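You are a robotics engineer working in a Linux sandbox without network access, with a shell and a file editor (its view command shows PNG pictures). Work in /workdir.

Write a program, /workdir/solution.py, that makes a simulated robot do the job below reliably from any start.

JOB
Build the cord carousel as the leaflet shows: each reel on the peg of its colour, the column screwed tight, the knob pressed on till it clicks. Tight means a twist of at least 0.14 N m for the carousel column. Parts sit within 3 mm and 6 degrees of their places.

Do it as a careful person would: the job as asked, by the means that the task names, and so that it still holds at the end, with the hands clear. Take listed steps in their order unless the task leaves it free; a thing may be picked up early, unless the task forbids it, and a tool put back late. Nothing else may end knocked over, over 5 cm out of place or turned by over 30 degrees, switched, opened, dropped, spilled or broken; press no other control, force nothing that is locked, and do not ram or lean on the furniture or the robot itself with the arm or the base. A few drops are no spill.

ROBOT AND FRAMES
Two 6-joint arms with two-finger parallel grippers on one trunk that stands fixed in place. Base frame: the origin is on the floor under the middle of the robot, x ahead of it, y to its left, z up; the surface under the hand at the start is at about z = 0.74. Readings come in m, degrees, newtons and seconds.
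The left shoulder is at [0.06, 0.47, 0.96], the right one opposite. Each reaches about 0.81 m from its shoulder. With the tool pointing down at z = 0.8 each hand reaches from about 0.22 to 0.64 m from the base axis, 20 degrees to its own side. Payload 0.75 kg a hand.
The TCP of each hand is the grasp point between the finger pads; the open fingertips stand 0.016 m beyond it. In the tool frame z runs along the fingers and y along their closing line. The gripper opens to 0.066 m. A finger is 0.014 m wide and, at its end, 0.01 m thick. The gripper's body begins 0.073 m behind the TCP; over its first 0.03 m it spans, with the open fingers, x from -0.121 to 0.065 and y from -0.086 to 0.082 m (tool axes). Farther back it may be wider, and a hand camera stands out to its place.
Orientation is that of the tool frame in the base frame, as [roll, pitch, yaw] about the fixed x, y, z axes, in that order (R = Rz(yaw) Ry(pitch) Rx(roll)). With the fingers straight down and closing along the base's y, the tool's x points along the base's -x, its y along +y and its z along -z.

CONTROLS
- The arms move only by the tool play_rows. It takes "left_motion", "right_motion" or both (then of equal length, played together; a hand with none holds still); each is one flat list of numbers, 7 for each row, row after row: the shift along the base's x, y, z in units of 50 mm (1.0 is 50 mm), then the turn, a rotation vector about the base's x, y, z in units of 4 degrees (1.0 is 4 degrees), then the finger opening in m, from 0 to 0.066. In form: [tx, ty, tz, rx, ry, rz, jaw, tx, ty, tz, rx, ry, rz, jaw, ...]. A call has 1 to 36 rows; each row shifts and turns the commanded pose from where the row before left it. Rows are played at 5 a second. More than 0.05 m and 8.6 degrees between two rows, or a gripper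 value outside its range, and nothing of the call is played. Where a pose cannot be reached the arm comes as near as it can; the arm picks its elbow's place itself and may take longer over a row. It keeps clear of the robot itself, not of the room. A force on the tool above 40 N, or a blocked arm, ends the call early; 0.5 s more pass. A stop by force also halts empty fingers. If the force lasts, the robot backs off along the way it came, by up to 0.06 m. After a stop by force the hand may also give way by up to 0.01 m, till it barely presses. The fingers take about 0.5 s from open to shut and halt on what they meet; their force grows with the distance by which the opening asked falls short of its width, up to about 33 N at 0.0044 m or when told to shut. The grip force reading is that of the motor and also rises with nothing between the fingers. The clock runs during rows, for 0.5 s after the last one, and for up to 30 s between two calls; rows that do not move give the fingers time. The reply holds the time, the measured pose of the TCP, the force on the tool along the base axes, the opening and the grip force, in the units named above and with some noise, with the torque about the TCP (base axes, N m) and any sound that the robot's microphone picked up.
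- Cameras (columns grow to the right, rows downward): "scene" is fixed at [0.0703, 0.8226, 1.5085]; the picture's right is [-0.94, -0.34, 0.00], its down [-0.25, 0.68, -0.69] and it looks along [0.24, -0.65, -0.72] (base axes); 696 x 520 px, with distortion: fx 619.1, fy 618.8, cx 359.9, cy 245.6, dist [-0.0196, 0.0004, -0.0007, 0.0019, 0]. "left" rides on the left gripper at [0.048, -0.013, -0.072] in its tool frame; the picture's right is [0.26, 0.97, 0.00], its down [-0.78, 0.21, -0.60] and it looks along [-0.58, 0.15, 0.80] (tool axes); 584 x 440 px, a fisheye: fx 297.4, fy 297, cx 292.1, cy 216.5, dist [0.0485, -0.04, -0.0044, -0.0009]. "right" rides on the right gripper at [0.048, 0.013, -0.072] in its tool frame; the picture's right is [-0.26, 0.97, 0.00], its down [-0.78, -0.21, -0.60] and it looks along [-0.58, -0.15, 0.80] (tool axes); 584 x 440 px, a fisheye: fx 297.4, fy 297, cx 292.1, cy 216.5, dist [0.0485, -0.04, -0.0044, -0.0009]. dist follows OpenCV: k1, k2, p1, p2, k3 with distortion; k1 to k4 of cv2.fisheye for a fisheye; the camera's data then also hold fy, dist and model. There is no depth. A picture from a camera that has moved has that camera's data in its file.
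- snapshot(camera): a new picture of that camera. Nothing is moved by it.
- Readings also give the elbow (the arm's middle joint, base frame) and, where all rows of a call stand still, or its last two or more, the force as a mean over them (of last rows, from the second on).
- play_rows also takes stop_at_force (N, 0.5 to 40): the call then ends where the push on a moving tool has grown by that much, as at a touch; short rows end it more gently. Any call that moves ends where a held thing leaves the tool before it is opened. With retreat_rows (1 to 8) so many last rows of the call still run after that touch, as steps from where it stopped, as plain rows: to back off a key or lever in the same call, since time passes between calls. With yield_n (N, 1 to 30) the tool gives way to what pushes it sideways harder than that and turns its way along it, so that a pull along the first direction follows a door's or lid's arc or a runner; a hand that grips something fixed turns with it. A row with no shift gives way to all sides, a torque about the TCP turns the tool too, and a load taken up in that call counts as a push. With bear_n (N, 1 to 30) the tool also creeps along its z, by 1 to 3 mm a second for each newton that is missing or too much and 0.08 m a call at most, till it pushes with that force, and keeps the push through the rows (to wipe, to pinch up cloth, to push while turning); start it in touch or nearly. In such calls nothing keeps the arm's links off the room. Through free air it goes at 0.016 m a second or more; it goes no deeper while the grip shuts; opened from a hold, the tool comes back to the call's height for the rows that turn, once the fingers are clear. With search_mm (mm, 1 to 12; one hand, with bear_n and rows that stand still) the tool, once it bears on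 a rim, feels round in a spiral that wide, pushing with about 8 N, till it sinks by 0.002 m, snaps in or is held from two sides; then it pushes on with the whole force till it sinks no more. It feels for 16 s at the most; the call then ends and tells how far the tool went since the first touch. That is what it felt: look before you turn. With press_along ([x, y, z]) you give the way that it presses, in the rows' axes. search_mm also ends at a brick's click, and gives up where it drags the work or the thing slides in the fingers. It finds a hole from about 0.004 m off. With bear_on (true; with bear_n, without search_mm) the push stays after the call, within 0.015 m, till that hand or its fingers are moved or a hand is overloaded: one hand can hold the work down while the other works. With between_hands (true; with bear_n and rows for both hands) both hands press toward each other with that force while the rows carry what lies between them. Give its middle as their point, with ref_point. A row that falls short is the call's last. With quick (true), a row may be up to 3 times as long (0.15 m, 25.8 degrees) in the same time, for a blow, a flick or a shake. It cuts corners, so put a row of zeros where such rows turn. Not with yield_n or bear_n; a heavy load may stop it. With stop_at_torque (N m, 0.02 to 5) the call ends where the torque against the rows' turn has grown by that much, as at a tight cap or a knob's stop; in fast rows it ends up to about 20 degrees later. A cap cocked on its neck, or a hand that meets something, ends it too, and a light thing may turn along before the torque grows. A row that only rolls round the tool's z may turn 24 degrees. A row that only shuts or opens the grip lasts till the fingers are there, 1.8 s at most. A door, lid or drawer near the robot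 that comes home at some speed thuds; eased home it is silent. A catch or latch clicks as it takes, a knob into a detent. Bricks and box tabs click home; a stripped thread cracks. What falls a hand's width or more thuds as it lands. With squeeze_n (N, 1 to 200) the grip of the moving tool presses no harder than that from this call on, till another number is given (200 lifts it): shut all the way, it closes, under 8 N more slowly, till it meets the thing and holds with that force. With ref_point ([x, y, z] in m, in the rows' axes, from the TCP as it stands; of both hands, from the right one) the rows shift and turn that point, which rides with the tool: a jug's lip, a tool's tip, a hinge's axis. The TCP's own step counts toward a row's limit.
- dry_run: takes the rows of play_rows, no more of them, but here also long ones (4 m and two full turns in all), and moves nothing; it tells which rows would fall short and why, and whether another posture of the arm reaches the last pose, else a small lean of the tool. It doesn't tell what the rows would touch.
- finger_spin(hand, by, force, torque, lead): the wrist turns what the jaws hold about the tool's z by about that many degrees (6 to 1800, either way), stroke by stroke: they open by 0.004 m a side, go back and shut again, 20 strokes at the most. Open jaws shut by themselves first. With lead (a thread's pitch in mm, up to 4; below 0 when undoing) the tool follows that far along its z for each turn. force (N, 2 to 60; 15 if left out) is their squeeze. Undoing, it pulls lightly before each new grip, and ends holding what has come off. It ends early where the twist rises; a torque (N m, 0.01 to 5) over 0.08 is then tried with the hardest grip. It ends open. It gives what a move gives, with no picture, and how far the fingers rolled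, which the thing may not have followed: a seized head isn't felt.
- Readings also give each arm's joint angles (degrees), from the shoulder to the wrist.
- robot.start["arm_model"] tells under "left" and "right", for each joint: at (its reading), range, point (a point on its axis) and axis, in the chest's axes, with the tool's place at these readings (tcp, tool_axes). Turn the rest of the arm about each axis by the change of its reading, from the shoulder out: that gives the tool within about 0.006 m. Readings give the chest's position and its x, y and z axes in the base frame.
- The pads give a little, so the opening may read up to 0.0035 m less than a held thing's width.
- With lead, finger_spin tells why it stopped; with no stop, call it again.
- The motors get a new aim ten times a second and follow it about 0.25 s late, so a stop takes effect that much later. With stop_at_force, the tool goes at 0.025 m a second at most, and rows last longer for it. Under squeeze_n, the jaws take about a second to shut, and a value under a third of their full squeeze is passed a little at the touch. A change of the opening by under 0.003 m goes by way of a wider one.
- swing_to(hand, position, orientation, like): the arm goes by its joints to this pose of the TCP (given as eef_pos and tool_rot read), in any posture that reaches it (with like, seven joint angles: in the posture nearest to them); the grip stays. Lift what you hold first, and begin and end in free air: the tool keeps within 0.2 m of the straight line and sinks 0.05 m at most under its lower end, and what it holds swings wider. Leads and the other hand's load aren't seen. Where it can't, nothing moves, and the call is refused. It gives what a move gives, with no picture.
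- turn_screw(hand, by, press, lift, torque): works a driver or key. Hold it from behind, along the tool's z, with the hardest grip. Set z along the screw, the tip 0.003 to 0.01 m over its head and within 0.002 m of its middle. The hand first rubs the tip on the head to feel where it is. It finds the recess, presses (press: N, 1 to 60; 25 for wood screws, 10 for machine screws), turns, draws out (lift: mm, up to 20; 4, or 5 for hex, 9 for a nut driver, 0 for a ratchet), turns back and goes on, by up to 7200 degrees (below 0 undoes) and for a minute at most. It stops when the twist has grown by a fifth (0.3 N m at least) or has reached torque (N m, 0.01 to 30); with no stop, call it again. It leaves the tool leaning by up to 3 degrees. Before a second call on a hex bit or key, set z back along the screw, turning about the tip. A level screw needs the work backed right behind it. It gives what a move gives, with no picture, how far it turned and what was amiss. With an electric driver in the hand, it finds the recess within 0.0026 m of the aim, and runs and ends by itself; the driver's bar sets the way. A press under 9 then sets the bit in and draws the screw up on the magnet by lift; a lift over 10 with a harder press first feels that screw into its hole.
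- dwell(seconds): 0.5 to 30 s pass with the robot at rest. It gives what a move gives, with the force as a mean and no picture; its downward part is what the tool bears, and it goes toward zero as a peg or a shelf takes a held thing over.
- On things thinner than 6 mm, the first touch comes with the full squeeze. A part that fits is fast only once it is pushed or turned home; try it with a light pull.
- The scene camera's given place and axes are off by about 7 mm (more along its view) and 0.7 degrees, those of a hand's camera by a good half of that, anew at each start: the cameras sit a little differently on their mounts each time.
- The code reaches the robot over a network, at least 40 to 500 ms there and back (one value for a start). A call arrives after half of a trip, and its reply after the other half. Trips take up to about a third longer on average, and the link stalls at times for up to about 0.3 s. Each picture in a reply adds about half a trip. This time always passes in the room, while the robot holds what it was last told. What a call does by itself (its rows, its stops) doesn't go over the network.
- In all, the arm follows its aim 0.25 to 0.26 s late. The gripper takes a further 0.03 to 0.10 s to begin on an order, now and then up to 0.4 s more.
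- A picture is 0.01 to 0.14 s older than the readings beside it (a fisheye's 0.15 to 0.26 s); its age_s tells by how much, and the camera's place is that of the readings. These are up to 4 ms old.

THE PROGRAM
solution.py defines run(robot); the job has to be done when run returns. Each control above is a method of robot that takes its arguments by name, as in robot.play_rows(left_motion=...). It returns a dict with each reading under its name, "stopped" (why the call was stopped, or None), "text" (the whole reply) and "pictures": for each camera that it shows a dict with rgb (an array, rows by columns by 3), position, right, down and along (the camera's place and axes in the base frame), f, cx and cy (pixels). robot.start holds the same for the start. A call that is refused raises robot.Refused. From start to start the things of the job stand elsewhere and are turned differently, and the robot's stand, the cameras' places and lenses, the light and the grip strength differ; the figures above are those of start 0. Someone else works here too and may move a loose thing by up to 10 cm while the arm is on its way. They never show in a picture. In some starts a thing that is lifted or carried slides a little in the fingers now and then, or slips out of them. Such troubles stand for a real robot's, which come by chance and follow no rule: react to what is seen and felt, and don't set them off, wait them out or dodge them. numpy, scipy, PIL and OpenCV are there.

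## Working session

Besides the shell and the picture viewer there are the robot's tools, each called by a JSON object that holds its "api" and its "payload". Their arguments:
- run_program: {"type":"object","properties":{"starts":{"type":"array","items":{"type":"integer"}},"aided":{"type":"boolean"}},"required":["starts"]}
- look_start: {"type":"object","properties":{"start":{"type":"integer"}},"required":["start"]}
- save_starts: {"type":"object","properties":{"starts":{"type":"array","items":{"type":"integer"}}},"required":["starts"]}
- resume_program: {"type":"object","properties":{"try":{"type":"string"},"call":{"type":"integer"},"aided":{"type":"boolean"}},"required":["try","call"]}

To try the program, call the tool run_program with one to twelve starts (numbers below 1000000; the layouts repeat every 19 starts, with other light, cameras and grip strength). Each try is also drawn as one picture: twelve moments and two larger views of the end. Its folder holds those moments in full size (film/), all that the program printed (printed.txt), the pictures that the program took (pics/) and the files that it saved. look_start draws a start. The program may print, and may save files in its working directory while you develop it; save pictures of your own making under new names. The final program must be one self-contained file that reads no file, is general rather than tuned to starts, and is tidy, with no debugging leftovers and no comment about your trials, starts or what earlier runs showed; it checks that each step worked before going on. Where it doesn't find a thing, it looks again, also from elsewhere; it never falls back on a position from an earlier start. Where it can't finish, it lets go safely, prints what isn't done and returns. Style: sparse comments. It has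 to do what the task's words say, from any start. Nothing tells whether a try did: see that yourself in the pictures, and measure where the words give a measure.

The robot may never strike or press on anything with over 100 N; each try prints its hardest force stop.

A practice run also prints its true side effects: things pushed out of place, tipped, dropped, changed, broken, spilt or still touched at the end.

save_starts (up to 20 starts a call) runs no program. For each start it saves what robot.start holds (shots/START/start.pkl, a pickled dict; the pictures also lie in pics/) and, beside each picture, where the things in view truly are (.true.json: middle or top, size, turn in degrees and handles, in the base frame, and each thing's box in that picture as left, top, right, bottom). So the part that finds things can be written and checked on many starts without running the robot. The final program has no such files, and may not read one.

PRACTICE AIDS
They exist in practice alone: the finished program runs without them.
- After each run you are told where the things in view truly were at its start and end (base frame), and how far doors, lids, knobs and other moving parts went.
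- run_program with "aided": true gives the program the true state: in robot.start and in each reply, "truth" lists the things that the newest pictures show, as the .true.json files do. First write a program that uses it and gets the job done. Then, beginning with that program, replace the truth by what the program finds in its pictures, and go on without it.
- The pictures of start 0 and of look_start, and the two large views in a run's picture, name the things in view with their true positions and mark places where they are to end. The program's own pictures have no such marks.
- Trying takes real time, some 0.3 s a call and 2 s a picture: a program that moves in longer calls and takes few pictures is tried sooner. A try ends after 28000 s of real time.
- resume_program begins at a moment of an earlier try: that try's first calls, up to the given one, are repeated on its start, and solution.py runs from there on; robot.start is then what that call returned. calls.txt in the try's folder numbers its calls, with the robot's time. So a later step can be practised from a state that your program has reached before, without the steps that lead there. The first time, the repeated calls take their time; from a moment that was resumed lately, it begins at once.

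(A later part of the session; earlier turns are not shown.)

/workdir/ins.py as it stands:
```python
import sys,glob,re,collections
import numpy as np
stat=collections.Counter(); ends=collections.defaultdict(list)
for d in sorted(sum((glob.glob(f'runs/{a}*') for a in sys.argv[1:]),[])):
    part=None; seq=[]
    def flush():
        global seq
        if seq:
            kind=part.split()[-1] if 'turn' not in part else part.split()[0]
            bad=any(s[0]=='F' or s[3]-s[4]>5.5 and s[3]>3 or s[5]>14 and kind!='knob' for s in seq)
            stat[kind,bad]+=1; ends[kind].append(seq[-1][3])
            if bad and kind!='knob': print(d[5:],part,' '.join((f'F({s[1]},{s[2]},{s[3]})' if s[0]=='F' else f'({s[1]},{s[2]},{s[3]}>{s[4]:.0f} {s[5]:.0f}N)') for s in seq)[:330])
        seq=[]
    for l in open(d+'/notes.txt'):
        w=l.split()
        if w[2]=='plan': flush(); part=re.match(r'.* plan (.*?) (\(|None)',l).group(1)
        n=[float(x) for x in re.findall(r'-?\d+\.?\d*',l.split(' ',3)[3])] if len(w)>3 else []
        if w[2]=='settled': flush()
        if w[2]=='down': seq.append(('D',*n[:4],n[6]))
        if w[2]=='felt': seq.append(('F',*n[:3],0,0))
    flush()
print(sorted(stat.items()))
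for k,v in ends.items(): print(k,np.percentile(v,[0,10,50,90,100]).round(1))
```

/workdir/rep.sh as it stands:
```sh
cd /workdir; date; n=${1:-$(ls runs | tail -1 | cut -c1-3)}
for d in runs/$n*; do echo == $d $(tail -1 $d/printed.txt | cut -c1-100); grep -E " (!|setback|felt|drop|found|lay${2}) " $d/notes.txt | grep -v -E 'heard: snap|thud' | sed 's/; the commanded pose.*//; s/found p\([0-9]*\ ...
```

{"api": "run_program", "payload": {"starts": [122,123,124,125,126,127,128,129,130,131,132,134]}}

```text
start 122: the program ran to its end; ended at 955 s after 511 calls; force stops 0; side effects: none; picture: runs/025_start122/film.png
truly, at the start (base frame, m): carousel foot middle [0.36, 0.052, 0.775], turned -88.0 degrees; thrust ring middle [0.541, 0.107, 0.745], turned -114.0 degrees; large turntable middle [0.52, 0.264, 0.757], turned 84.0 degrees; satin cord reel middle [0.243, -0.169, 0.763], turned -147.0 degrees; satin cord reel middle [0.233, 0.131, 0.763], turned -170.0 degrees; satin cord reel middle [0.236, 0.376, 0.763], turned -167.0 degrees; satin cord reel middle [0.248, -0.265, 0.763], turned -9.0 degrees; satin cord reel middle [0.351, 0.259, 0.763], turned 68.0 degrees; small turntable middle [0.536, -0.217, 0.757], turned -80.0 degrees; satin cord reel middle [0.302, -0.075, 0.763], turned -85.0 degrees; satin cord reel middle [0.329, 0.44, 0.763], turned -69.0 degrees; satin cord reel middle [0.374, -0.152, 0.763], turned 11.0 degrees; satin cord reel middle [0.266, 0.234, 0.763], turned 46.0 degrees; satin cord reel middle [0.363, -0.363, 0.763], turned -98.0 degrees; carousel column middle [0.62, 0.002, 0.787], turned 85.0 degrees; carousel knob middle [0.559, 0.039, 0.761], turned -8.0 degrees
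truly, at the end (base frame, m): carousel foot middle [0.36, 0.052, 0.775], turned -88.0 degrees; large turntable middle [0.36, 0.052, 0.789], turned 55.0 degrees; satin cord reel middle [0.41, 0.09, 0.803], turned -177.0 degrees; satin cord reel middle [0.339, 0.111, 0.803], turned 169.0 degrees; satin cord reel middle [0.298, 0.051, 0.803], turned 22.0 degrees; small turntable middle [0.36, 0.053, 0.87], turned -46.0 degrees; satin cord reel middle [0.315, 0.01, 0.884], turned -71.0 degrees; satin cord reel middle [0.387, -0.004, 0.884], turned -69.0 degrees; satin cord reel middle [0.422, 0.061, 0.884], turned 56.0 degrees; satin cord reel middle [0.371, 0.115, 0.884], turned 23.0 degrees; satin cord reel middle [0.305, 0.083, 0.884], turned -9.0 degrees; carousel knob middle [0.36, 0.052, 0.899], turned -21.0 degrees
done

start 123: the program ran to its end; ended at 1379 s after 672 calls; force stops 1, the hardest at 40 N; side effects: none; picture: runs/025_start123/film.png
truly, at the start (base frame, m): carousel foot middle [0.46, 0.05, 0.775], turned -90.0 degrees; thrust ring middle [0.331, 0.041, 0.745], turned -164.0 degrees; large turntable middle [0.627, 0.254, 0.757], turned 8.0 degrees; satin cord reel middle [0.431, -0.375, 0.763], turned -92.0 degrees; satin cord reel middle [0.322, 0.238, 0.763], turned -41.0 degrees; satin cord reel middle [0.408, 0.321, 0.763], turned -156.0 degrees; satin cord reel middle [0.358, -0.177, 0.763], turned 148.0 degrees; satin cord reel middle [0.45, 0.216, 0.763], turned 71.0 degrees; small turntable middle [0.619, -0.294, 0.757], turned -151.0 degrees; satin cord reel middle [0.358, -0.094, 0.763], turned -32.0 degrees; satin cord reel middle [0.519, 0.459, 0.763], turned 99.0 degrees; satin cord reel middle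 [0.451, -0.101, 0.763], turned -29.0 degrees; satin cord reel middle [0.387, 0.415, 0.763], turned -51.0 degrees; satin cord reel middle [0.36, -0.294, 0.763], turned -67.0 degrees; carousel column middle [0.59, -0.059, 0.787], turned 94.0 degrees; carousel knob middle [0.616, 0.063, 0.761], turned 128.0 degrees
truly, at the end (base frame, m): carousel foot middle [0.46, 0.05, 0.775], turned -90.0 degrees; large turntable middle [0.46, 0.05, 0.789], turned -51.0 degrees; satin cord reel middle [0.482, -0.008, 0.803], turned -97.0 degrees; satin cord reel middle [0.522, 0.054, 0.803], turned 155.0 degrees; satin cord reel middle [0.476, 0.111, 0.803], turned -167.0 degrees; satin cord reel middle [0.406, 0.084, 0.803], turned 56.0 degrees; small turntable middle [0.46, 0.05, 0.87], turned -115.0 degrees; satin cord reel middle [0.403, 0.076, 0.884], turned -2.0 degrees; satin cord reel middle [0.417, 0.004, 0.884], turned 51.0 degrees; satin cord reel middle [0.49, -0.004, 0.884], turned -35.0 degrees; satin cord reel middle [0.521, 0.062, 0.884], turned -33.0 degrees; satin cord reel middle [0.468, 0.113, 0.884], turned -109.0 degrees; carousel knob middle [0.46, 0.05, 0.899], turned 158.0 degrees
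done

start 124: the program ran to its end; ended at 951 s after 487 calls; force stops 0; side effects: none; picture: runs/025_start124/film.png
truly, at the start (base frame, m): carousel foot middle [0.36, 0.05, 0.775], turned -90.0 degrees; thrust ring middle [0.489, -0.027, 0.745], turned -8.0 degrees; large turntable middle [0.475, 0.348, 0.757], turned 89.0 degrees; satin cord reel middle [0.334, -0.342, 0.763], turned 71.0 degrees; satin cord reel middle [0.341, 0.181, 0.763], turned 172.0 degrees; satin cord reel middle [0.276, 0.427, 0.763], turned -88.0 degrees; satin cord reel middle [0.239, -0.367, 0.763], turned -140.0 degrees; satin cord reel middle [0.235, 0.137, 0.763], turned -72.0 degrees; small turntable middle [0.526, -0.173, 0.757], turned 89.0 degrees; satin cord reel middle [0.564, 0.069, 0.763], turned 3.0 degrees; satin cord reel middle [0.446, 0.183, 0.763], turned 20.0 degrees; satin cord reel middle [0.355, -0.183, 0.763], turned -22.0 degrees; satin cord reel middle [0.305, 0.266, 0.763], turned 38.0 degrees; satin cord reel middle [0.259, -0.201, 0.763], turned -28.0 degrees; carousel column middle [0.489, 0.092, 0.787], turned 133.0 degrees; carousel knob middle [0.275, -0.082, 0.761], turned -76.0 degrees
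truly, at the end (base frame, m): carousel foot middle [0.36, 0.05, 0.775], turned -90.0 degrees; large turntable middle [0.36, 0.05, 0.789], turned 48.0 degrees; satin cord reel middle [0.415, 0.081, 0.803], turned 167.0 degrees; satin cord reel middle [0.347, 0.111, 0.803], turned -132.0 degrees; satin cord reel middle [0.298, 0.057, 0.803], turned 150.0 degrees; small turntable middle [0.36, 0.05, 0.87], turned 118.0 degrees; satin cord reel middle [0.415, 0.079, 0.884], turned -6.0 degrees; satin cord reel middle [0.35, 0.112, 0.884], turned -42.0 degrees; satin cord reel middle [0.298, 0.059, 0.884], turned -2.0 degrees; satin cord reel middle [0.332, -0.007, 0.884], turned 17.0 degrees; satin cord reel middle [0.404, 0.006, 0.884], turned -101.0 degrees; carousel column middle [0.36, 0.05, 0.844], turned 104.0 degrees; carousel knob middle [0.36, 0.05, 0.899], turned -113.0 degrees
done

start 125: the program ran to its end; ended at 949 s after 510 calls; force stops 0; side effects: none; picture: runs/025_start125/film.png
truly, at the start (base frame, m): carousel foot middle [0.352, 0.158, 0.775], turned -89.0 degrees; thrust ring middle [0.477, 0.188, 0.745], turned 167.0 degrees; large turntable middle [0.585, 0.427, 0.757], turned 10.0 degrees; satin cord reel middle [0.267, -0.144, 0.763], turned -98.0 degrees; satin cord reel middle [0.604, 0.113, 0.763], turned 45.0 degrees; satin cord reel middle [0.285, 0.544, 0.763], turned -137.0 degrees; satin cord reel middle [0.359, -0.155, 0.763], turned 11.0 degrees; satin cord reel middle [0.369, 0.419, 0.763], turned 79.0 degrees; small turntable middle [0.511, -0.156, 0.757], turned 177.0 degrees; satin cord reel middle [0.259, -0.006, 0.763], turned -94.0 degrees; satin cord reel middle [0.383, 0.299, 0.763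], turned -161.0 degrees; satin cord reel middle [0.436, 0.012, 0.763], turned 18.0 degrees; satin cord reel middle [0.293, 0.294, 0.763], turned 25.0 degrees; satin cord reel middle [0.3, -0.239, 0.763], turned 15.0 degrees; carousel column middle [0.52, 0.05, 0.787], turned 6.0 degrees; carousel knob middle [0.341, 0.003, 0.761], turned 73.0 degrees
truly, at the end (base frame, m): carousel foot middle [0.352, 0.158, 0.775], turned -89.0 degrees; large turntable middle [0.352, 0.158, 0.789], turned -33.0 degrees; satin cord reel middle [0.349, 0.221, 0.803], turned -1.0 degrees; satin cord reel middle [0.292, 0.174, 0.803], turned -4.0 degrees; small turntable middle [0.352, 0.158, 0.87], turned 161.0 degrees; satin cord reel middle [0.372, 0.218, 0.884], turned -64.0 degrees; satin cord reel middle [0.301, 0.196, 0.884], turned 143.0 degrees; satin cord reel middle [0.301, 0.122, 0.884], turned 16.0 degrees; satin cord reel middle [0.371, 0.099, 0.884], turned -95.0 degrees; satin cord reel middle [0.415, 0.158, 0.884], turned 26.0 degrees; carousel knob middle [0.352, 0.158, 0.899], turned 98.0 degrees
done

start 126: the program ran to its end; ended at 1090 s after 522 calls; force stops 0; side effects: none; picture: runs/025_start126/film.png
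truly, at the start (base frame, m): carousel foot middle [0.396, 0.136, 0.775], turned -97.0 degrees; thrust ring middle [0.533, 0.073, 0.745], turned -52.0 degrees; large turntable middle [0.548, 0.369, 0.757], turned -1.0 degrees; satin cord reel middle [0.24, 0.197, 0.763], turned 118.0 degrees; satin cord reel middle [0.26, 0.288, 0.763], turned -62.0 degrees; satin cord reel middle [0.264, 0.467, 0.763], turned -168.0 degrees; satin cord reel middle [0.514, -0.226, 0.763], turned -33.0 degrees; satin cord reel middle [0.4, 0.543, 0.763], turned -109.0 degrees; small turntable middle [0.414, -0.075, 0.757], turned -96.0 degrees; satin cord reel middle [0.371, 0.326, 0.763], turned 56.0 degrees; satin cord reel middle [0.366, 0.455, 0.763], turned -65.0 degrees; satin cord reel middle [0.37, -0.279, 0.763], turned -128.0 degrees; satin cord reel middle [0.261, 0.385, 0.763], turned 27.0 degrees; satin cord reel middle [0.253, -0.001, 0.763], turned 139.0 degrees; carousel column middle [0.613, 0.151, 0.787], turned 25.0 degrees; carousel knob middle [0.543, 0.2, 0.761], turned -106.0 degrees
truly, at the end (base frame, m): carousel foot middle [0.396, 0.136, 0.775], turned -97.0 degrees; large turntable middle [0.397, 0.136, 0.789], turned -36.0 degrees; satin cord reel middle [0.337, 0.155, 0.803], turned 155.0 degrees; small turntable middle [0.397, 0.136, 0.87], turned -85.0 degrees; satin cord reel middle [0.334, 0.131, 0.884], turned 27.0 degrees; satin cord reel middle [0.382, 0.075, 0.884], turned -113.0 degrees; satin cord reel middle [0.45, 0.104, 0.884], turned -69.0 degrees; satin cord reel middle [0.444, 0.177, 0.884], turned 12.0 degrees; satin cord reel middle [0.373, 0.194, 0.884], turned -170.0 degrees; carousel knob middle [0.396, 0.136, 0.899], turned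 -133.0 degrees
done

start 127: the program ran to its end; ended at 1040 s after 533 calls; force stops 0; side effects: none; picture: runs/025_start127/film.png
truly, at the start (base frame, m): carousel foot middle [0.378, -0.025, 0.775], turned -98.0 degrees; thrust ring middle [0.562, 0.032, 0.745], turned -63.0 degrees; large turntable middle [0.591, 0.21, 0.757], turned -5.0 degrees; satin cord reel middle [0.587, -0.099, 0.763], turned 67.0 degrees; satin cord reel middle [0.311, 0.168, 0.763], turned -35.0 degrees; satin cord reel middle [0.512, 0.39, 0.763], turned -17.0 degrees; satin cord reel middle [0.39, -0.398, 0.763], turned 16.0 degrees; satin cord reel middle [0.423, 0.205, 0.763], turned 10.0 degrees; small turntable middle [0.556, -0.349, 0.757], turned 176.0 degrees; satin cord reel middle [0.311, -0.165, 0.763], turned 36.0 degrees; satin cord reel middle [0.373, 0.306, 0.763], turned -36.0 degrees; satin cord reel middle [0.409, -0.286, 0.763], turned -10.0 degrees; satin cord reel middle [0.428, 0.433, 0.763], turned 43.0 degrees; satin cord reel middle [0.295, -0.344, 0.763], turned -131.0 degrees; carousel column middle [0.39, -0.152, 0.787], turned -175.0 degrees; carousel knob middle [0.412, 0.126, 0.761], turned 15.0 degrees
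truly, at the end (base frame, m): carousel foot middle [0.378, -0.025, 0.775], turned -98.0 degrees; large turntable middle [0.378, -0.025, 0.789], turned -37.0 degrees; satin cord reel middle [0.34, -0.076, 0.803], turned 85.0 degrees; satin cord reel middle [0.414, -0.076, 0.803], turned -65.0 degrees; satin cord reel middle [0.319, -0.005, 0.803], turned -39.0 degrees; small turntable middle [0.378, -0.025, 0.87], turned -139.0 degrees; satin cord reel middle [0.337, 0.022, 0.884], turned 71.0 degrees; satin cord reel middle [0.32, -0.05, 0.884], turned -71.0 degrees; satin cord reel middle [0.383, -0.088, 0.884], turned -10.0 degrees; satin cord reel middle [0.439, -0.039, 0.884], turned -38.0 degrees; satin cord reel middle [0.411, 0.028, 0.884], turned -92.0 degrees; carousel knob middle [0.378, -0.025, 0.899], turned 86.0 degrees
done

start 128: the program ran to its end; ended at 1031 s after 570 calls; force stops 0; side effects: none; picture: runs/025_start128/film.png
truly, at the start (base frame, m): carousel foot middle [0.46, 0.15, 0.775], turned -90.0 degrees; thrust ring middle [0.451, 0.427, 0.745], turned 49.0 degrees; large turntable middle [0.65, 0.421, 0.757], turned 91.0 degrees; satin cord reel middle [0.339, 0.069, 0.763], turned -178.0 degrees; satin cord reel middle [0.356, 0.316, 0.763], turned 79.0 degrees; satin cord reel middle [0.387, 0.516, 0.763], turned -171.0 degrees; satin cord reel middle [0.465, -0.256, 0.763], turned 155.0 degrees; satin cord reel middle [0.454, 0.321, 0.763], turned -171.0 degrees; small turntable middle [0.612, -0.069, 0.757], turned 95.0 degrees; satin cord reel middle [0.35, -0.056, 0.763], turned -171.0 degrees; satin cord reel middle [0.471, 0.565, 0.763], turned -119.0 degrees; satin cord reel middle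 [0.462, -0.06, 0.763], turned 88.0 degrees; satin cord reel middle [0.364, 0.403, 0.763], turned -170.0 degrees; satin cord reel middle [0.452, -0.172, 0.763], turned 145.0 degrees; carousel column middle [0.6, 0.152, 0.787], turned -141.0 degrees; carousel knob middle [0.572, 0.245, 0.761], turned -6.0 degrees
truly, at the end (base frame, m): large turntable middle [0.46, 0.15, 0.789], turned 63.0 degrees; satin cord reel middle [0.398, 0.139, 0.803], turned 154.0 degrees; satin cord reel middle [0.45, 0.087, 0.803], turned -171.0 degrees; small turntable middle [0.46, 0.15, 0.87], turned 109.0 degrees; satin cord reel middle [0.519, 0.171, 0.884], turned -141.0 degrees; satin cord reel middle [0.459, 0.213, 0.884], turned -164.0 degrees; satin cord reel middle [0.4, 0.169, 0.884], turned -146.0 degrees; satin cord reel middle [0.424, 0.099, 0.884], turned 149.0 degrees; satin cord reel middle [0.498, 0.1, 0.884], turned 147.0 degrees; carousel knob middle [0.46, 0.15, 0.899], turned -165.0 degrees
done

start 129: the program ran to its end; ended at 1219 s after 528 calls; force stops 0; side effects: none; picture: runs/025_start129/film.png
truly, at the start (base frame, m): carousel foot middle [0.41, 0.15, 0.775], turned -90.0 degrees; thrust ring middle [0.524, 0.104, 0.745], turned -94.0 degrees; large turntable middle [0.503, 0.377, 0.757], turned -92.0 degrees; satin cord reel middle [0.292, -0.092, 0.763], turned -151.0 degrees; satin cord reel middle [0.336, 0.292, 0.763], turned -164.0 degrees; satin cord reel middle [0.294, 0.54, 0.763], turned -173.0 degrees; satin cord reel middle [0.375, -0.146, 0.763], turned 174.0 degrees; satin cord reel middle [0.287, 0.154, 0.763], turned -160.0 degrees; small turntable middle [0.562, -0.152, 0.757], turned -3.0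 degrees; satin cord reel middle [0.409, 0.019, 0.763], turned -3.0 degrees; satin cord reel middle [0.41, 0.563, 0.763], turned -169.0 degrees; satin cord reel middle [0.485, 0.008, 0.763], turned -8.0 degrees; satin cord reel middle [0.331, 0.437, 0.763], turned -37.0 degrees; satin cord reel middle [0.29, 0.002, 0.763], turned -176.0 degrees; carousel column middle [0.539, 0.212, 0.787], turned 180.0 degrees; carousel knob middle [0.599, 0.068, 0.761], turned 5.0 degrees
truly, at the end (base frame, m): large turntable middle [0.41, 0.15, 0.789], turned -123.0 degrees; satin cord reel middle [0.472, 0.153, 0.803], turned 174.0 degrees; satin cord reel middle [0.426, 0.21, 0.803], turned -156.0 degrees; small turntable middle [0.41, 0.15, 0.87], turned -19.0 degrees; satin cord reel middle [0.39, 0.09, 0.884], turned 0.0 degrees; satin cord reel middle [0.46, 0.113, 0.884], turned 147.0 degrees; satin cord reel middle [0.46, 0.186, 0.884], turned 7.0 degrees; satin cord reel middle [0.391, 0.21, 0.884], turned -72.0 degrees; satin cord reel middle [0.346, 0.15, 0.884], turned 176.0 degrees; carousel knob middle [0.41, 0.15, 0.899], turned -2.0 degrees
done

start 130: the program ran to its end; ended at 982 s after 528 calls; force stops 0; side effects: none; picture: runs/025_start130/film.png
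truly, at the start (base frame, m): carousel foot middle [0.373, -0.004, 0.775], turned 179.0 degrees; thrust ring middle [0.353, 0.186, 0.745], turned 94.0 degrees; large turntable middle [0.522, 0.241, 0.757], turned 88.0 degrees; satin cord reel middle [0.334, -0.15, 0.763], turned -85.0 degrees; satin cord reel middle [0.271, 0.148, 0.763], turned -75.0 degrees; satin cord reel middle [0.22, 0.374, 0.763], turned 23.0 degrees; satin cord reel middle [0.259, -0.419, 0.763], turned -124.0 degrees; satin cord reel middle [0.325, 0.42, 0.763], turned -11.0 degrees; small turntable middle [0.581, -0.272, 0.757], turned 93.0 degrees; satin cord reel middle [0.265, -0.137, 0.763], turned -85.0 degrees; satin cord reel middle [0.361, 0.315, 0.763], turned 131.0 degrees; satin cord reel middle [0.317, -0.308, 0.763], turned -130.0 degrees; satin cord reel middle [0.283, 0.247, 0.763], turned -92.0 degrees; satin cord reel middle [0.414, -0.347, 0.763], turned -25.0 degrees; carousel column middle [0.247, -0.029, 0.787], turned -150.0 degrees; carousel knob middle [0.515, -0.077, 0.761], turned 10.0 degrees
truly, at the end (base frame, m): carousel foot middle [0.373, -0.004, 0.775], turned 179.0 degrees; large turntable middle [0.373, -0.004, 0.789], turned 58.0 degrees; satin cord reel middle [0.426, -0.037, 0.803], turned -72.0 degrees; satin cord reel middle [0.421, 0.036, 0.803], turned -68.0 degrees; satin cord reel middle [0.349, 0.054, 0.803], turned -1.0 degrees; satin cord reel middle [0.311, -0.009, 0.803], turned -73.0 degrees; satin cord reel middle [0.358, -0.066, 0.803], turned -25.0 degrees; small turntable middle [0.373, -0.005, 0.87], turned 128.0 degrees; satin cord reel middle [0.422, 0.034, 0.884], turned -125.0 degrees; satin cord reel middle [0.352, 0.054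, 0.884], turned 104.0 degrees; satin cord reel middle [0.31, -0.007, 0.884], turned -101.0 degrees; satin cord reel middle [0.355, -0.066, 0.884], turned -59.0 degrees; satin cord reel middle [0.425, -0.04, 0.884], turned 5.0 degrees; carousel column middle [0.373, -0.004, 0.844], turned -137.0 degrees; carousel knob middle [0.373, -0.004, 0.899], turned -47.0 degrees
done

start 131: the program ran to its end; ended at 1323 s after 691 calls; force stops 1, the hardest at 40 N; side effects: none; picture: runs/025_start131/film.png
truly, at the start (base frame, m): carousel foot middle [0.492, 0.017, 0.775], turned -95.0 degrees; thrust ring middle [0.624, 0.042, 0.745], turned -154.0 degrees; large turntable middle [0.578, 0.241, 0.757], turned -72.0 degrees; satin cord reel middle [0.356, -0.161, 0.763], turned -74.0 degrees; satin cord reel middle [0.348, 0.168, 0.763], turned 88.0 degrees; satin cord reel middle [0.406, 0.357, 0.763], turned 71.0 degrees; satin cord reel middle [0.496, -0.283, 0.763], turned 35.0 degrees; satin cord reel middle [0.365, 0.457, 0.763], turned -107.0 degrees; small turntable middle [0.644, -0.187, 0.757], turned 1.0 degrees; satin cord reel middle [0.356, -0.036, 0.763], turned 133.0 degrees; satin cord reel middle [0.541, 0.449, 0.763], turned 123.0 degrees; satin cord reel middle [0.436, -0.173, 0.763], turned 21.0 degrees; satin cord reel middle [0.367, 0.277, 0.763], turned 32.0 degrees; satin cord reel middle [0.409, -0.253, 0.763], turned -9.0 degrees; carousel column middle [0.326, 0.102, 0.787], turned -159.0 degrees; carousel knob middle [0.412, 0.199, 0.761], turned 29.0 degrees
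truly, at the end (base frame, m): carousel foot middle [0.489, 0.02, 0.775], turned -94.0 degrees; large turntable middle [0.489, 0.02, 0.789], turned -91.0 degrees; satin cord reel middle [0.427, 0.022, 0.803], turned -57.0 degrees; satin cord reel middle [0.468, -0.039, 0.803], turned 120.0 degrees; satin cord reel middle [0.539, -0.018, 0.803], turned 31.0 degrees; satin cord reel middle [0.541, 0.055, 0.803], turned 84.0 degrees; satin cord reel middle [0.472, 0.08, 0.803], turned -113.0 degrees; small turntable middle [0.489, 0.02, 0.87], turned 15.0 degrees; satin cord reel middle [0.506, -0.041, 0.884], turned 124.0 degrees; satin cord reel middle [0.551, 0.017, 0.884], turned 42.0 degrees; satin cord reel middle [0.511, 0.079, 0.884], turned 26.0 degrees; satin cord reel middle [0.441, 0.059, 0.884], turned 28.0 degrees; satin cord reel middle [0.437, -0.014, 0.884], turned 9.0 degrees; carousel knob middle [0.489, 0.02, 0.899], turned 9.0 degrees
done

start 132: the program ran to its end; ended at 1109 s after 542 calls; force stops 0; side effects: none; picture: runs/025_start132/film.png
truly, at the start (base frame, m): carousel foot middle [0.369, 0.09, 0.775], turned -88.0 degrees; thrust ring middle [0.498, 0.112, 0.745], turned -110.0 degrees; large turntable middle [0.488, 0.316, 0.757], turned -79.0 degrees; satin cord reel middle [0.247, -0.067, 0.763], turned 174.0 degrees; satin cord reel middle [0.312, 0.231, 0.763], turned 158.0 degrees; satin cord reel middle [0.251, 0.493, 0.763], turned 71.0 degrees; satin cord reel middle [0.27, -0.323, 0.763], turned -34.0 degrees; satin cord reel middle [0.235, 0.129, 0.763], turned -150.0 degrees; small turntable middle [0.51, -0.129, 0.757], turned -160.0 degrees; satin cord reel middle [0.331, -0.089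, 0.763], turned -178.0 degrees; satin cord reel middle [0.349, 0.516, 0.763], turned -164.0 degrees; satin cord reel middle [0.234, 0.04, 0.763], turned 28.0 degrees; satin cord reel middle [0.307, 0.371, 0.763], turned 10.0 degrees; satin cord reel middle [0.264, -0.232, 0.763], turned -96.0 degrees; carousel column middle [0.493, 0.036, 0.787], turned -107.0 degrees; carousel knob middle [0.597, 0.151, 0.761], turned -53.0 degrees
truly, at the end (base frame, m): carousel foot middle [0.369, 0.089, 0.775], turned -88.0 degrees; large turntable middle [0.369, 0.089, 0.789], turned -112.0 degrees; satin cord reel middle [0.311, 0.112, 0.803], turned 164.0 degrees; satin cord reel middle [0.43, 0.105, 0.803], turned -72.0 degrees; satin cord reel middle [0.373, 0.152, 0.803], turned -168.0 degrees; small turntable middle [0.369, 0.09, 0.87], turned -136.0 degrees; satin cord reel middle [0.325, 0.135, 0.884], turned -166.0 degrees; satin cord reel middle [0.312, 0.063, 0.884], turned 130.0 degrees; satin cord reel middle [0.378, 0.027, 0.884], turned -21.0 degrees; satin cord reel middle [0.43, 0.079, 0.884], turned 22.0 degrees; satin cord reel middle [0.398, 0.145, 0.884], turned -9.0 degrees; carousel knob middle [0.369, 0.089, 0.899], turned -73.0 degrees
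done

start 134: the program ran to its end; ended at 1153 s after 574 calls; force stops 0; side effects: none; picture: runs/025_start134/film.png
truly, at the start (base frame, m): carousel foot middle [0.424, 0.082, 0.775], turned -89.0 degrees; thrust ring middle [0.297, 0.001, 0.745], turned 82.0 degrees; large turntable middle [0.545, 0.31, 0.757], turned -70.0 degrees; satin cord reel middle [0.273, -0.202, 0.763], turned 155.0 degrees; satin cord reel middle [0.326, 0.234, 0.763], turned -39.0 degrees; satin cord reel middle [0.327, 0.443, 0.763], turned -60.0 degrees; satin cord reel middle [0.427, -0.286, 0.763], turned -40.0 degrees; satin cord reel middle [0.395, 0.32, 0.763], turned 70.0 degrees; small turntable middle [0.573, -0.182, 0.757], turned -94.0 degrees; satin cord reel middle [0.408, -0.182, 0.763], turned 173.0 degrees; satin cord reel middle [0.439, 0.485, 0.763], turned -18.0 degrees; satin cord reel middle [0.34, -0.09, 0.763], turned 140.0 degrees; satin cord reel middle [0.304, 0.358, 0.763], turned 30.0 degrees; satin cord reel middle [0.314, -0.301, 0.763], turned -61.0 degrees; carousel column middle [0.615, -0.012, 0.787], turned -134.0 degrees; carousel knob middle [0.633, 0.145, 0.761], turned 4.0 degrees
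truly, at the end (base frame, m): carousel foot middle [0.424, 0.082, 0.775], turned -89.0 degrees; large turntable middle [0.424, 0.082, 0.789], turned -98.0 degrees; satin cord reel middle [0.361, 0.091, 0.803], turned 114.0 degrees; satin cord reel middle [0.396, 0.026, 0.803], turned -70.0 degrees; satin cord reel middle [0.469, 0.039, 0.803], turned -126.0 degrees; small turntable middle [0.424, 0.082, 0.87], turned -76.0 degrees; satin cord reel middle [0.363, 0.066, 0.884], turned -65.0 degrees; satin cord reel middle [0.421, 0.02, 0.884], turned -66.0 degrees; satin cord reel middle [0.482, 0.059, 0.884], turned 150.0 degrees; satin cord reel middle [0.464, 0.13, 0.884], turned 14.0 degrees; satin cord reel middle [0.391, 0.135, 0.884], turned -70.0 degrees; carousel knob middle [0.424, 0.082, 0.899], turned -13.0 degrees
done
```

```bash
cd /workdir; export OMP_NUM_THREADS=1; wc -l src/*.py; bash rep.sh 025 | cut -c1-110 | grep -v -E "held thing left|torque grew|it sank" | head -80; python ins.py 025 | tail -30
```

```text
  143 src/a_arm.py
  148 src/b_hand.py
  588 src/c_see.py
   13 src/d_views.py
  148 src/e_plan.py
  654 src/f_job.py
   13 src/g_run.py
 1707 total
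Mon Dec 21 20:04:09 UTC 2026
== runs/025_start122 done
345 639 twists [ 0.  29.9 46.8]
== runs/025_start123 done
237 475 pink reel does not slide home
246 489 pink reel GONE
252 504 found p74 pink reel [-24. -38.  -0.] 0.0 False
494 971 ! play_rows stopped in row 2 (right hand): the force on the tool passed its limit at 40 N (the reading
495 972 right arm was held up: stopped in row 2 (right hand): the force on the tool passed its limit at 40 N (
510 1029 found p116 small turntable [  1.7   1.2 -39.3] 3.08 True
473 915 twists [ 0.  35.9 43.8]
== runs/025_start124 done
329 653 twists [ 0.  23.  30.1 30.  22.  24.  32.  27.  26.  38.  41.9]
== runs/025_start125 done
186 348 white reel GONE
192 358 found p62 white reel [76.8  6.8 -0. ] 0.0 False
340 637 twists [ 0.  19.1 15.1 22.1 23.1 25.1 23.1 34.1 32.1 45. ]
== runs/025_start126 done
51 140 ring GONE
57 156 found p26 ring [ 34.1 -86.7  -0. ] 0.0 False
364 776 twists [ 0.  16.1 18.  25.1 31.1 31.2 24.1 28.1 32.1 34.1 33.2 22.  42.2]
== runs/025_start127 done
172 356 pink reel GONE
178 367 found p56 pink reel [-43.  -28.3  -0. ] 0.0 False
367 721 twists [ 0.  25.2 29.2 31.2 33.1 30.1 31.1 34.1 32.1 30.1 38.1 47.1]
== runs/025_start128 done
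51 125 ring GONE
57 134 found p26 ring [36.9 90.4 -0. ] 0.0 False
366 665 twists [ 0.  33.1 30.1 20.  19.9 28.1 21.  29.  28.  28.  25.1 29.2 39.9 46.9]
== runs/025_start129 done
72 189 white reel GONE
78 200 found p32 white reel [ 3.3 66.4 -0. ] 0.0 False
359 807 felt right [ 0.1  0.5 16.4]
365 816 small turntable GONE
377 873 found p93 small turntable [ -0.8  -1.1 -36.9] 0.15 True
334 740 twists [ 0.  22.9 15.9 29.9 26.9 11.9 21.8 26.9 20.9 32.9 22.9 43.9]
== runs/025_start130 done
369 687 twists [ 0.  26.  22.1 30.  27.1 33.  22.  20.  21.1 29.  29.  17.  15.  21.1 22.  30.9 27.  29.  31. 
== runs/025_start131 done
72 182 felt left [-0.2 -0.6 20.5]
75 185 ! play_rows stopped in row 6 (left hand): the force on the tool passed its limit at 40 N (the readings 
76 186 left arm was held up: stopped in row 6 (left hand): the force on the tool passed its limit at 40 N (the
91 227 found p35 ring [-0.1 -0.3  0.9] 0.51 True
100 257 large turntable SLIP
106 268 found p41 large turntable [-0.8  0.  -0. ] 0.0 False
503 942 twists [ 0.  20.9 22.6 25.1 38.3 26.2 31.1 35.9 40.3]
== runs/025_start132 done
369 760 ! play_rows None left hand out of reach, approached as far as the arm can: row 1 (row 1: the arm can't
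368 758 twists [ 0.  19.9 22.8 22.8 20.8 21.9 29.1 29.1 27.  32.  37.1 44.1]
== runs/025_start134 done
119 250 orange reel GONE
125 260 found p44 orange reel [ 3.8 56.1 -0. ] 0.0 False
257 506 felt right [ 1.1  1.1 -1.6]
410 802 green reel SLIP
422 836 found p101 green reel [ 33.1 -78.6  22.2] 88.81 True
372 729 twists [ 0.  29.9 30.  27.  32.  32.1 25.9 38.9 45.8]
025_start122 column (1.1,-3.1,5.8>0 10N) (0.2,-0.9,0.6>-2 8N)
025_start123 orange reel (1.4,0.0,23.4>20 2N) (3.3,-0.9,18.9>13 4N) (1.9,-0.6,10.3>9 2N) (2.2,-0.2,4.7>0 3N) (1.9,-0.4,2.7>-2 4N) (2.1,-0.1,-0.2>-5 3N)
025_start123 pink reel (-2.1,-0.6,33.0>27 4N) (0.2,-1.4,38.9>23 9N)
025_start123 pink reel (-6.7,-9.9,22.6>14 17N)
025_start123 pink reel (-0.7,-1.3,13.0>22 16N) (0.1,4.6,6.2>3 20N) (-1.6,4.5,5.8>-2 4N)
025_start123 column (1.2,0.9,0.4>-2 14N)
025_start126 small turntable (0.8,-0.5,35.4>32 6N) (1.1,-1.0,27.5>25 3N) (1.0,-0.6,20.2>18 5N) (0.9,-0.7,16.7>10 14N) (0.8,-0.5,11.9>7 11N) (0.7,-0.4,6.0>2 8N) (0.8,-0.6,2.7>-2 10N) (0.9,-0.4,1.0>-5 12N)
025_start127 purple reel (2.0,-2.3,28.0>21 3N) (1.3,-1.9,20.7>18 3N) (2.1,-0.8,15.1>11 1N) (1.7,-2.0,9.5>5 5N) (1.1,-0.7,1.0>-1 0N)
025_start129 small turntable (1.5,1.5,35.7>30 7N) (1.2,1.9,35.3>26 9N) F(0.1,0.5,16.4) (0.2,0.6,10.1>6 1N) (0.1,0.3,5.5>0 2N) (0.2,0.9,1.1>-2 5N)
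025_start131 ring (0.6,0.5,39.9>40 2N) (1.2,-0.8,33.4>30 4N) (0.4,-2.2,27.0>23 5N) (0.6,-2.2,26.0>17 11N) F(-0.2,-0.6,20.5) (-0.2,-0.9,19.3>11 13N)
025_start131 small turntable (0.1,0.5,35.9>34 2N) (-0.1,0.4,23.3>26 4N) (0.2,0.4,21.3>13 2N) (0.4,0.4,17.9>11 10N) (0.3,0.6,5.8>8 2N) (0.1,0.6,1.4>-2 -3N)
025_start134 column (2.0,2.5,7.9>2 6N) (2.9,3.6,7.9>-2 9N) F(1.1,1.1,-1.6)
[(('column', False), 9), (('column', True), 3), (('knob', False), 11), (('knob', True), 1), (('large', False), 12), (('reel', False), 118), (('reel', True), 5), (('ring', False), 11), (('ring', True), 1), (('small', False), 8), (('small', True), 3)]
ring [-0.3 -0.2  0.4  1.9 19.3]
large [0.  0.3 0.6 0.9 1.3]
reel [-2.2 -0.7  0.1  1.3 38.9]
column [-1.6  0.2  0.6  1.2  1.8]
small [0.3 0.4 1.3 1.7 1.9]
knob [0.8 0.9 1.2 2.8 3.4]
```

```bash
cd /workdir; grep -B9 -A6 "passed its limit" runs/025_start1{23,31}/notes.txt | cut -c1-220
```

```text
runs/025_start123/notes.txt-476 919 plan small turntable (3.1, 'right', 23)
runs/025_start123/notes.txt-480 941 sight p105 large turntable [ 0.2 -0.4  0. ] [ 0.   0.  -0.1] (0.7, 617.0)
runs/025_start123/notes.txt-482 948 sight p106 small turntable [0.1 0.5 0. ] [0.  0.  0.1] (0.69, 426.0)
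runs/025_start123/notes.txt-484 950 sight p107 small turntable [0.  0.4 0. ] [ 0.  0. -0.] (0.67, 471.0)
runs/025_start123/notes.txt-484 950 grasp right [3.4 0.  1.3]
runs/025_start123/notes.txt-487 955 shut right 27.2
runs/025_start123/notes.txt-489 956 inspect p108 small turntable [-0.5  0.8 -0.3] [ 0.2 -0.5  0.2] (0.7, 0.66)
runs/025_start123/notes.txt-493 969 inspect p109 small turntable [0.2 0.4 0.4] [-0.2  0.   0. ] (0.69, 0.65)
runs/025_start123/notes.txt-493 969 over right [-0.6 -1.2 -0.7]
runs/025_start123/notes.txt:494 971 ! play_rows stopped in row 2 (right hand): the force on the tool passed its limit at 40 N (the readings are from after the stop); the commanded pose is now the measured one 
runs/025_start123/notes.txt:495 972 setback the right arm was held up: stopped in row 2 (right hand): the force on the tool passed its limit at 40 N (the readings are from after the stop); the commanded pose is now the m
runs/025_start123/notes.txt-500 980 sight p111 large turntable [-0.2 -0.5  0. ] [ 0.   0.  -1.7] (0.06, 601.0)
runs/025_start123/notes.txt-502 984 sight p112 large turntable [ 1.3 -0.3  0. ] [   0.     0.  -146.5] (0.12, 556.0)
runs/025_start123/notes.txt-504 990 sight p113 large turntable [ 0.4 -0.   0. ] [  0.    0.  -71.3] (0.08, 557.0)
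runs/025_start123/notes.txt-504 990 find small turntable [(-0.26, array([445.1, 538.9, 740. ]))]
runs/025_start123/notes.txt-504 990 hunt 0.78 [464.   44.7 865.7] 0.07
runs/025_start123/notes.txt-506 1020 sight p114 large turntable [-0.  -0.6  0. ] [0. 0. 0.] (0.05, 659.0)
--
runs/025_start131/notes.txt-62 154 over left [0.9 2.  5. ]
runs/025_start131/notes.txt-66 158 settled left [-1.5  0.2  2.5]
runs/025_start131/notes.txt-67 160 down left [ 0.6  0.5 39.9] 40 [-4.7, 4.7, 2.5]
runs/025_start131/notes.txt-68 161 down left [ 1.2 -0.8 33.4] 30 [-4.7, 5.4, 3.8]
runs/025_start131/notes.txt-69 162 down left [ 0.4 -2.2 27. ] 23 [0.8, 0.3, 5.3]
runs/025_start131/notes.txt-70 164 down left [ 0.6 -2.2 26. ] 17 [-5.6, 5.7, 10.7]
runs/025_start131/notes.txt-72 182 felt left [-0.2 -0.6 20.5]
runs/025_start131/notes.txt-73 183 down left [-0.2 -0.9 19.3] 11 [-16.5, 15.8, 12.7]
runs/025_start131/notes.txt-74 183 inspect p28 ring [ 0.9 -0.1 -2.2] [-0.1  7.7  0. ] (0.67, 0.61)
runs/025_start131/notes.txt:75 185 ! play_rows stopped in row 6 (left hand): the force on the tool passed its limit at 40 N (the readings are from after the stop); the commanded pose is now the measured one 
runs/025_start131/notes.txt:76 186 setback the left arm was held up: stopped in row 6 (left hand): the force on the tool passed its limit at 40 N (the readings are from after the stop); the commanded pose is now the meas
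runs/025_start131/notes.txt-85 204 find ring [(0.04, array([417.8, 245.9, 740. ])), (-0.6, array([343.5, 218. , 740. ])), (-1.09, array([ 350.9, -221.9,  740. ]))]
runs/025_start131/notes.txt-85 204 hunt 0.8 [487.5  23.3 767.3] 0.36
runs/025_start131/notes.txt-91 227 close 0.79 [487.7  23.4 767.4] 0.72
runs/025_start131/notes.txt-91 227 found p35 ring [-0.1 -0.3  0.9] [0. 0. 0.] 0.51 True
runs/025_start131/notes.txt-91 227 plan large turntable (1.3, 'left', 16)
runs/025_start131/notes.txt-93 247 sight p36 foot [-3.2  3.2  0. ] [0. 0. 0.] (0.82, 233.0)
```

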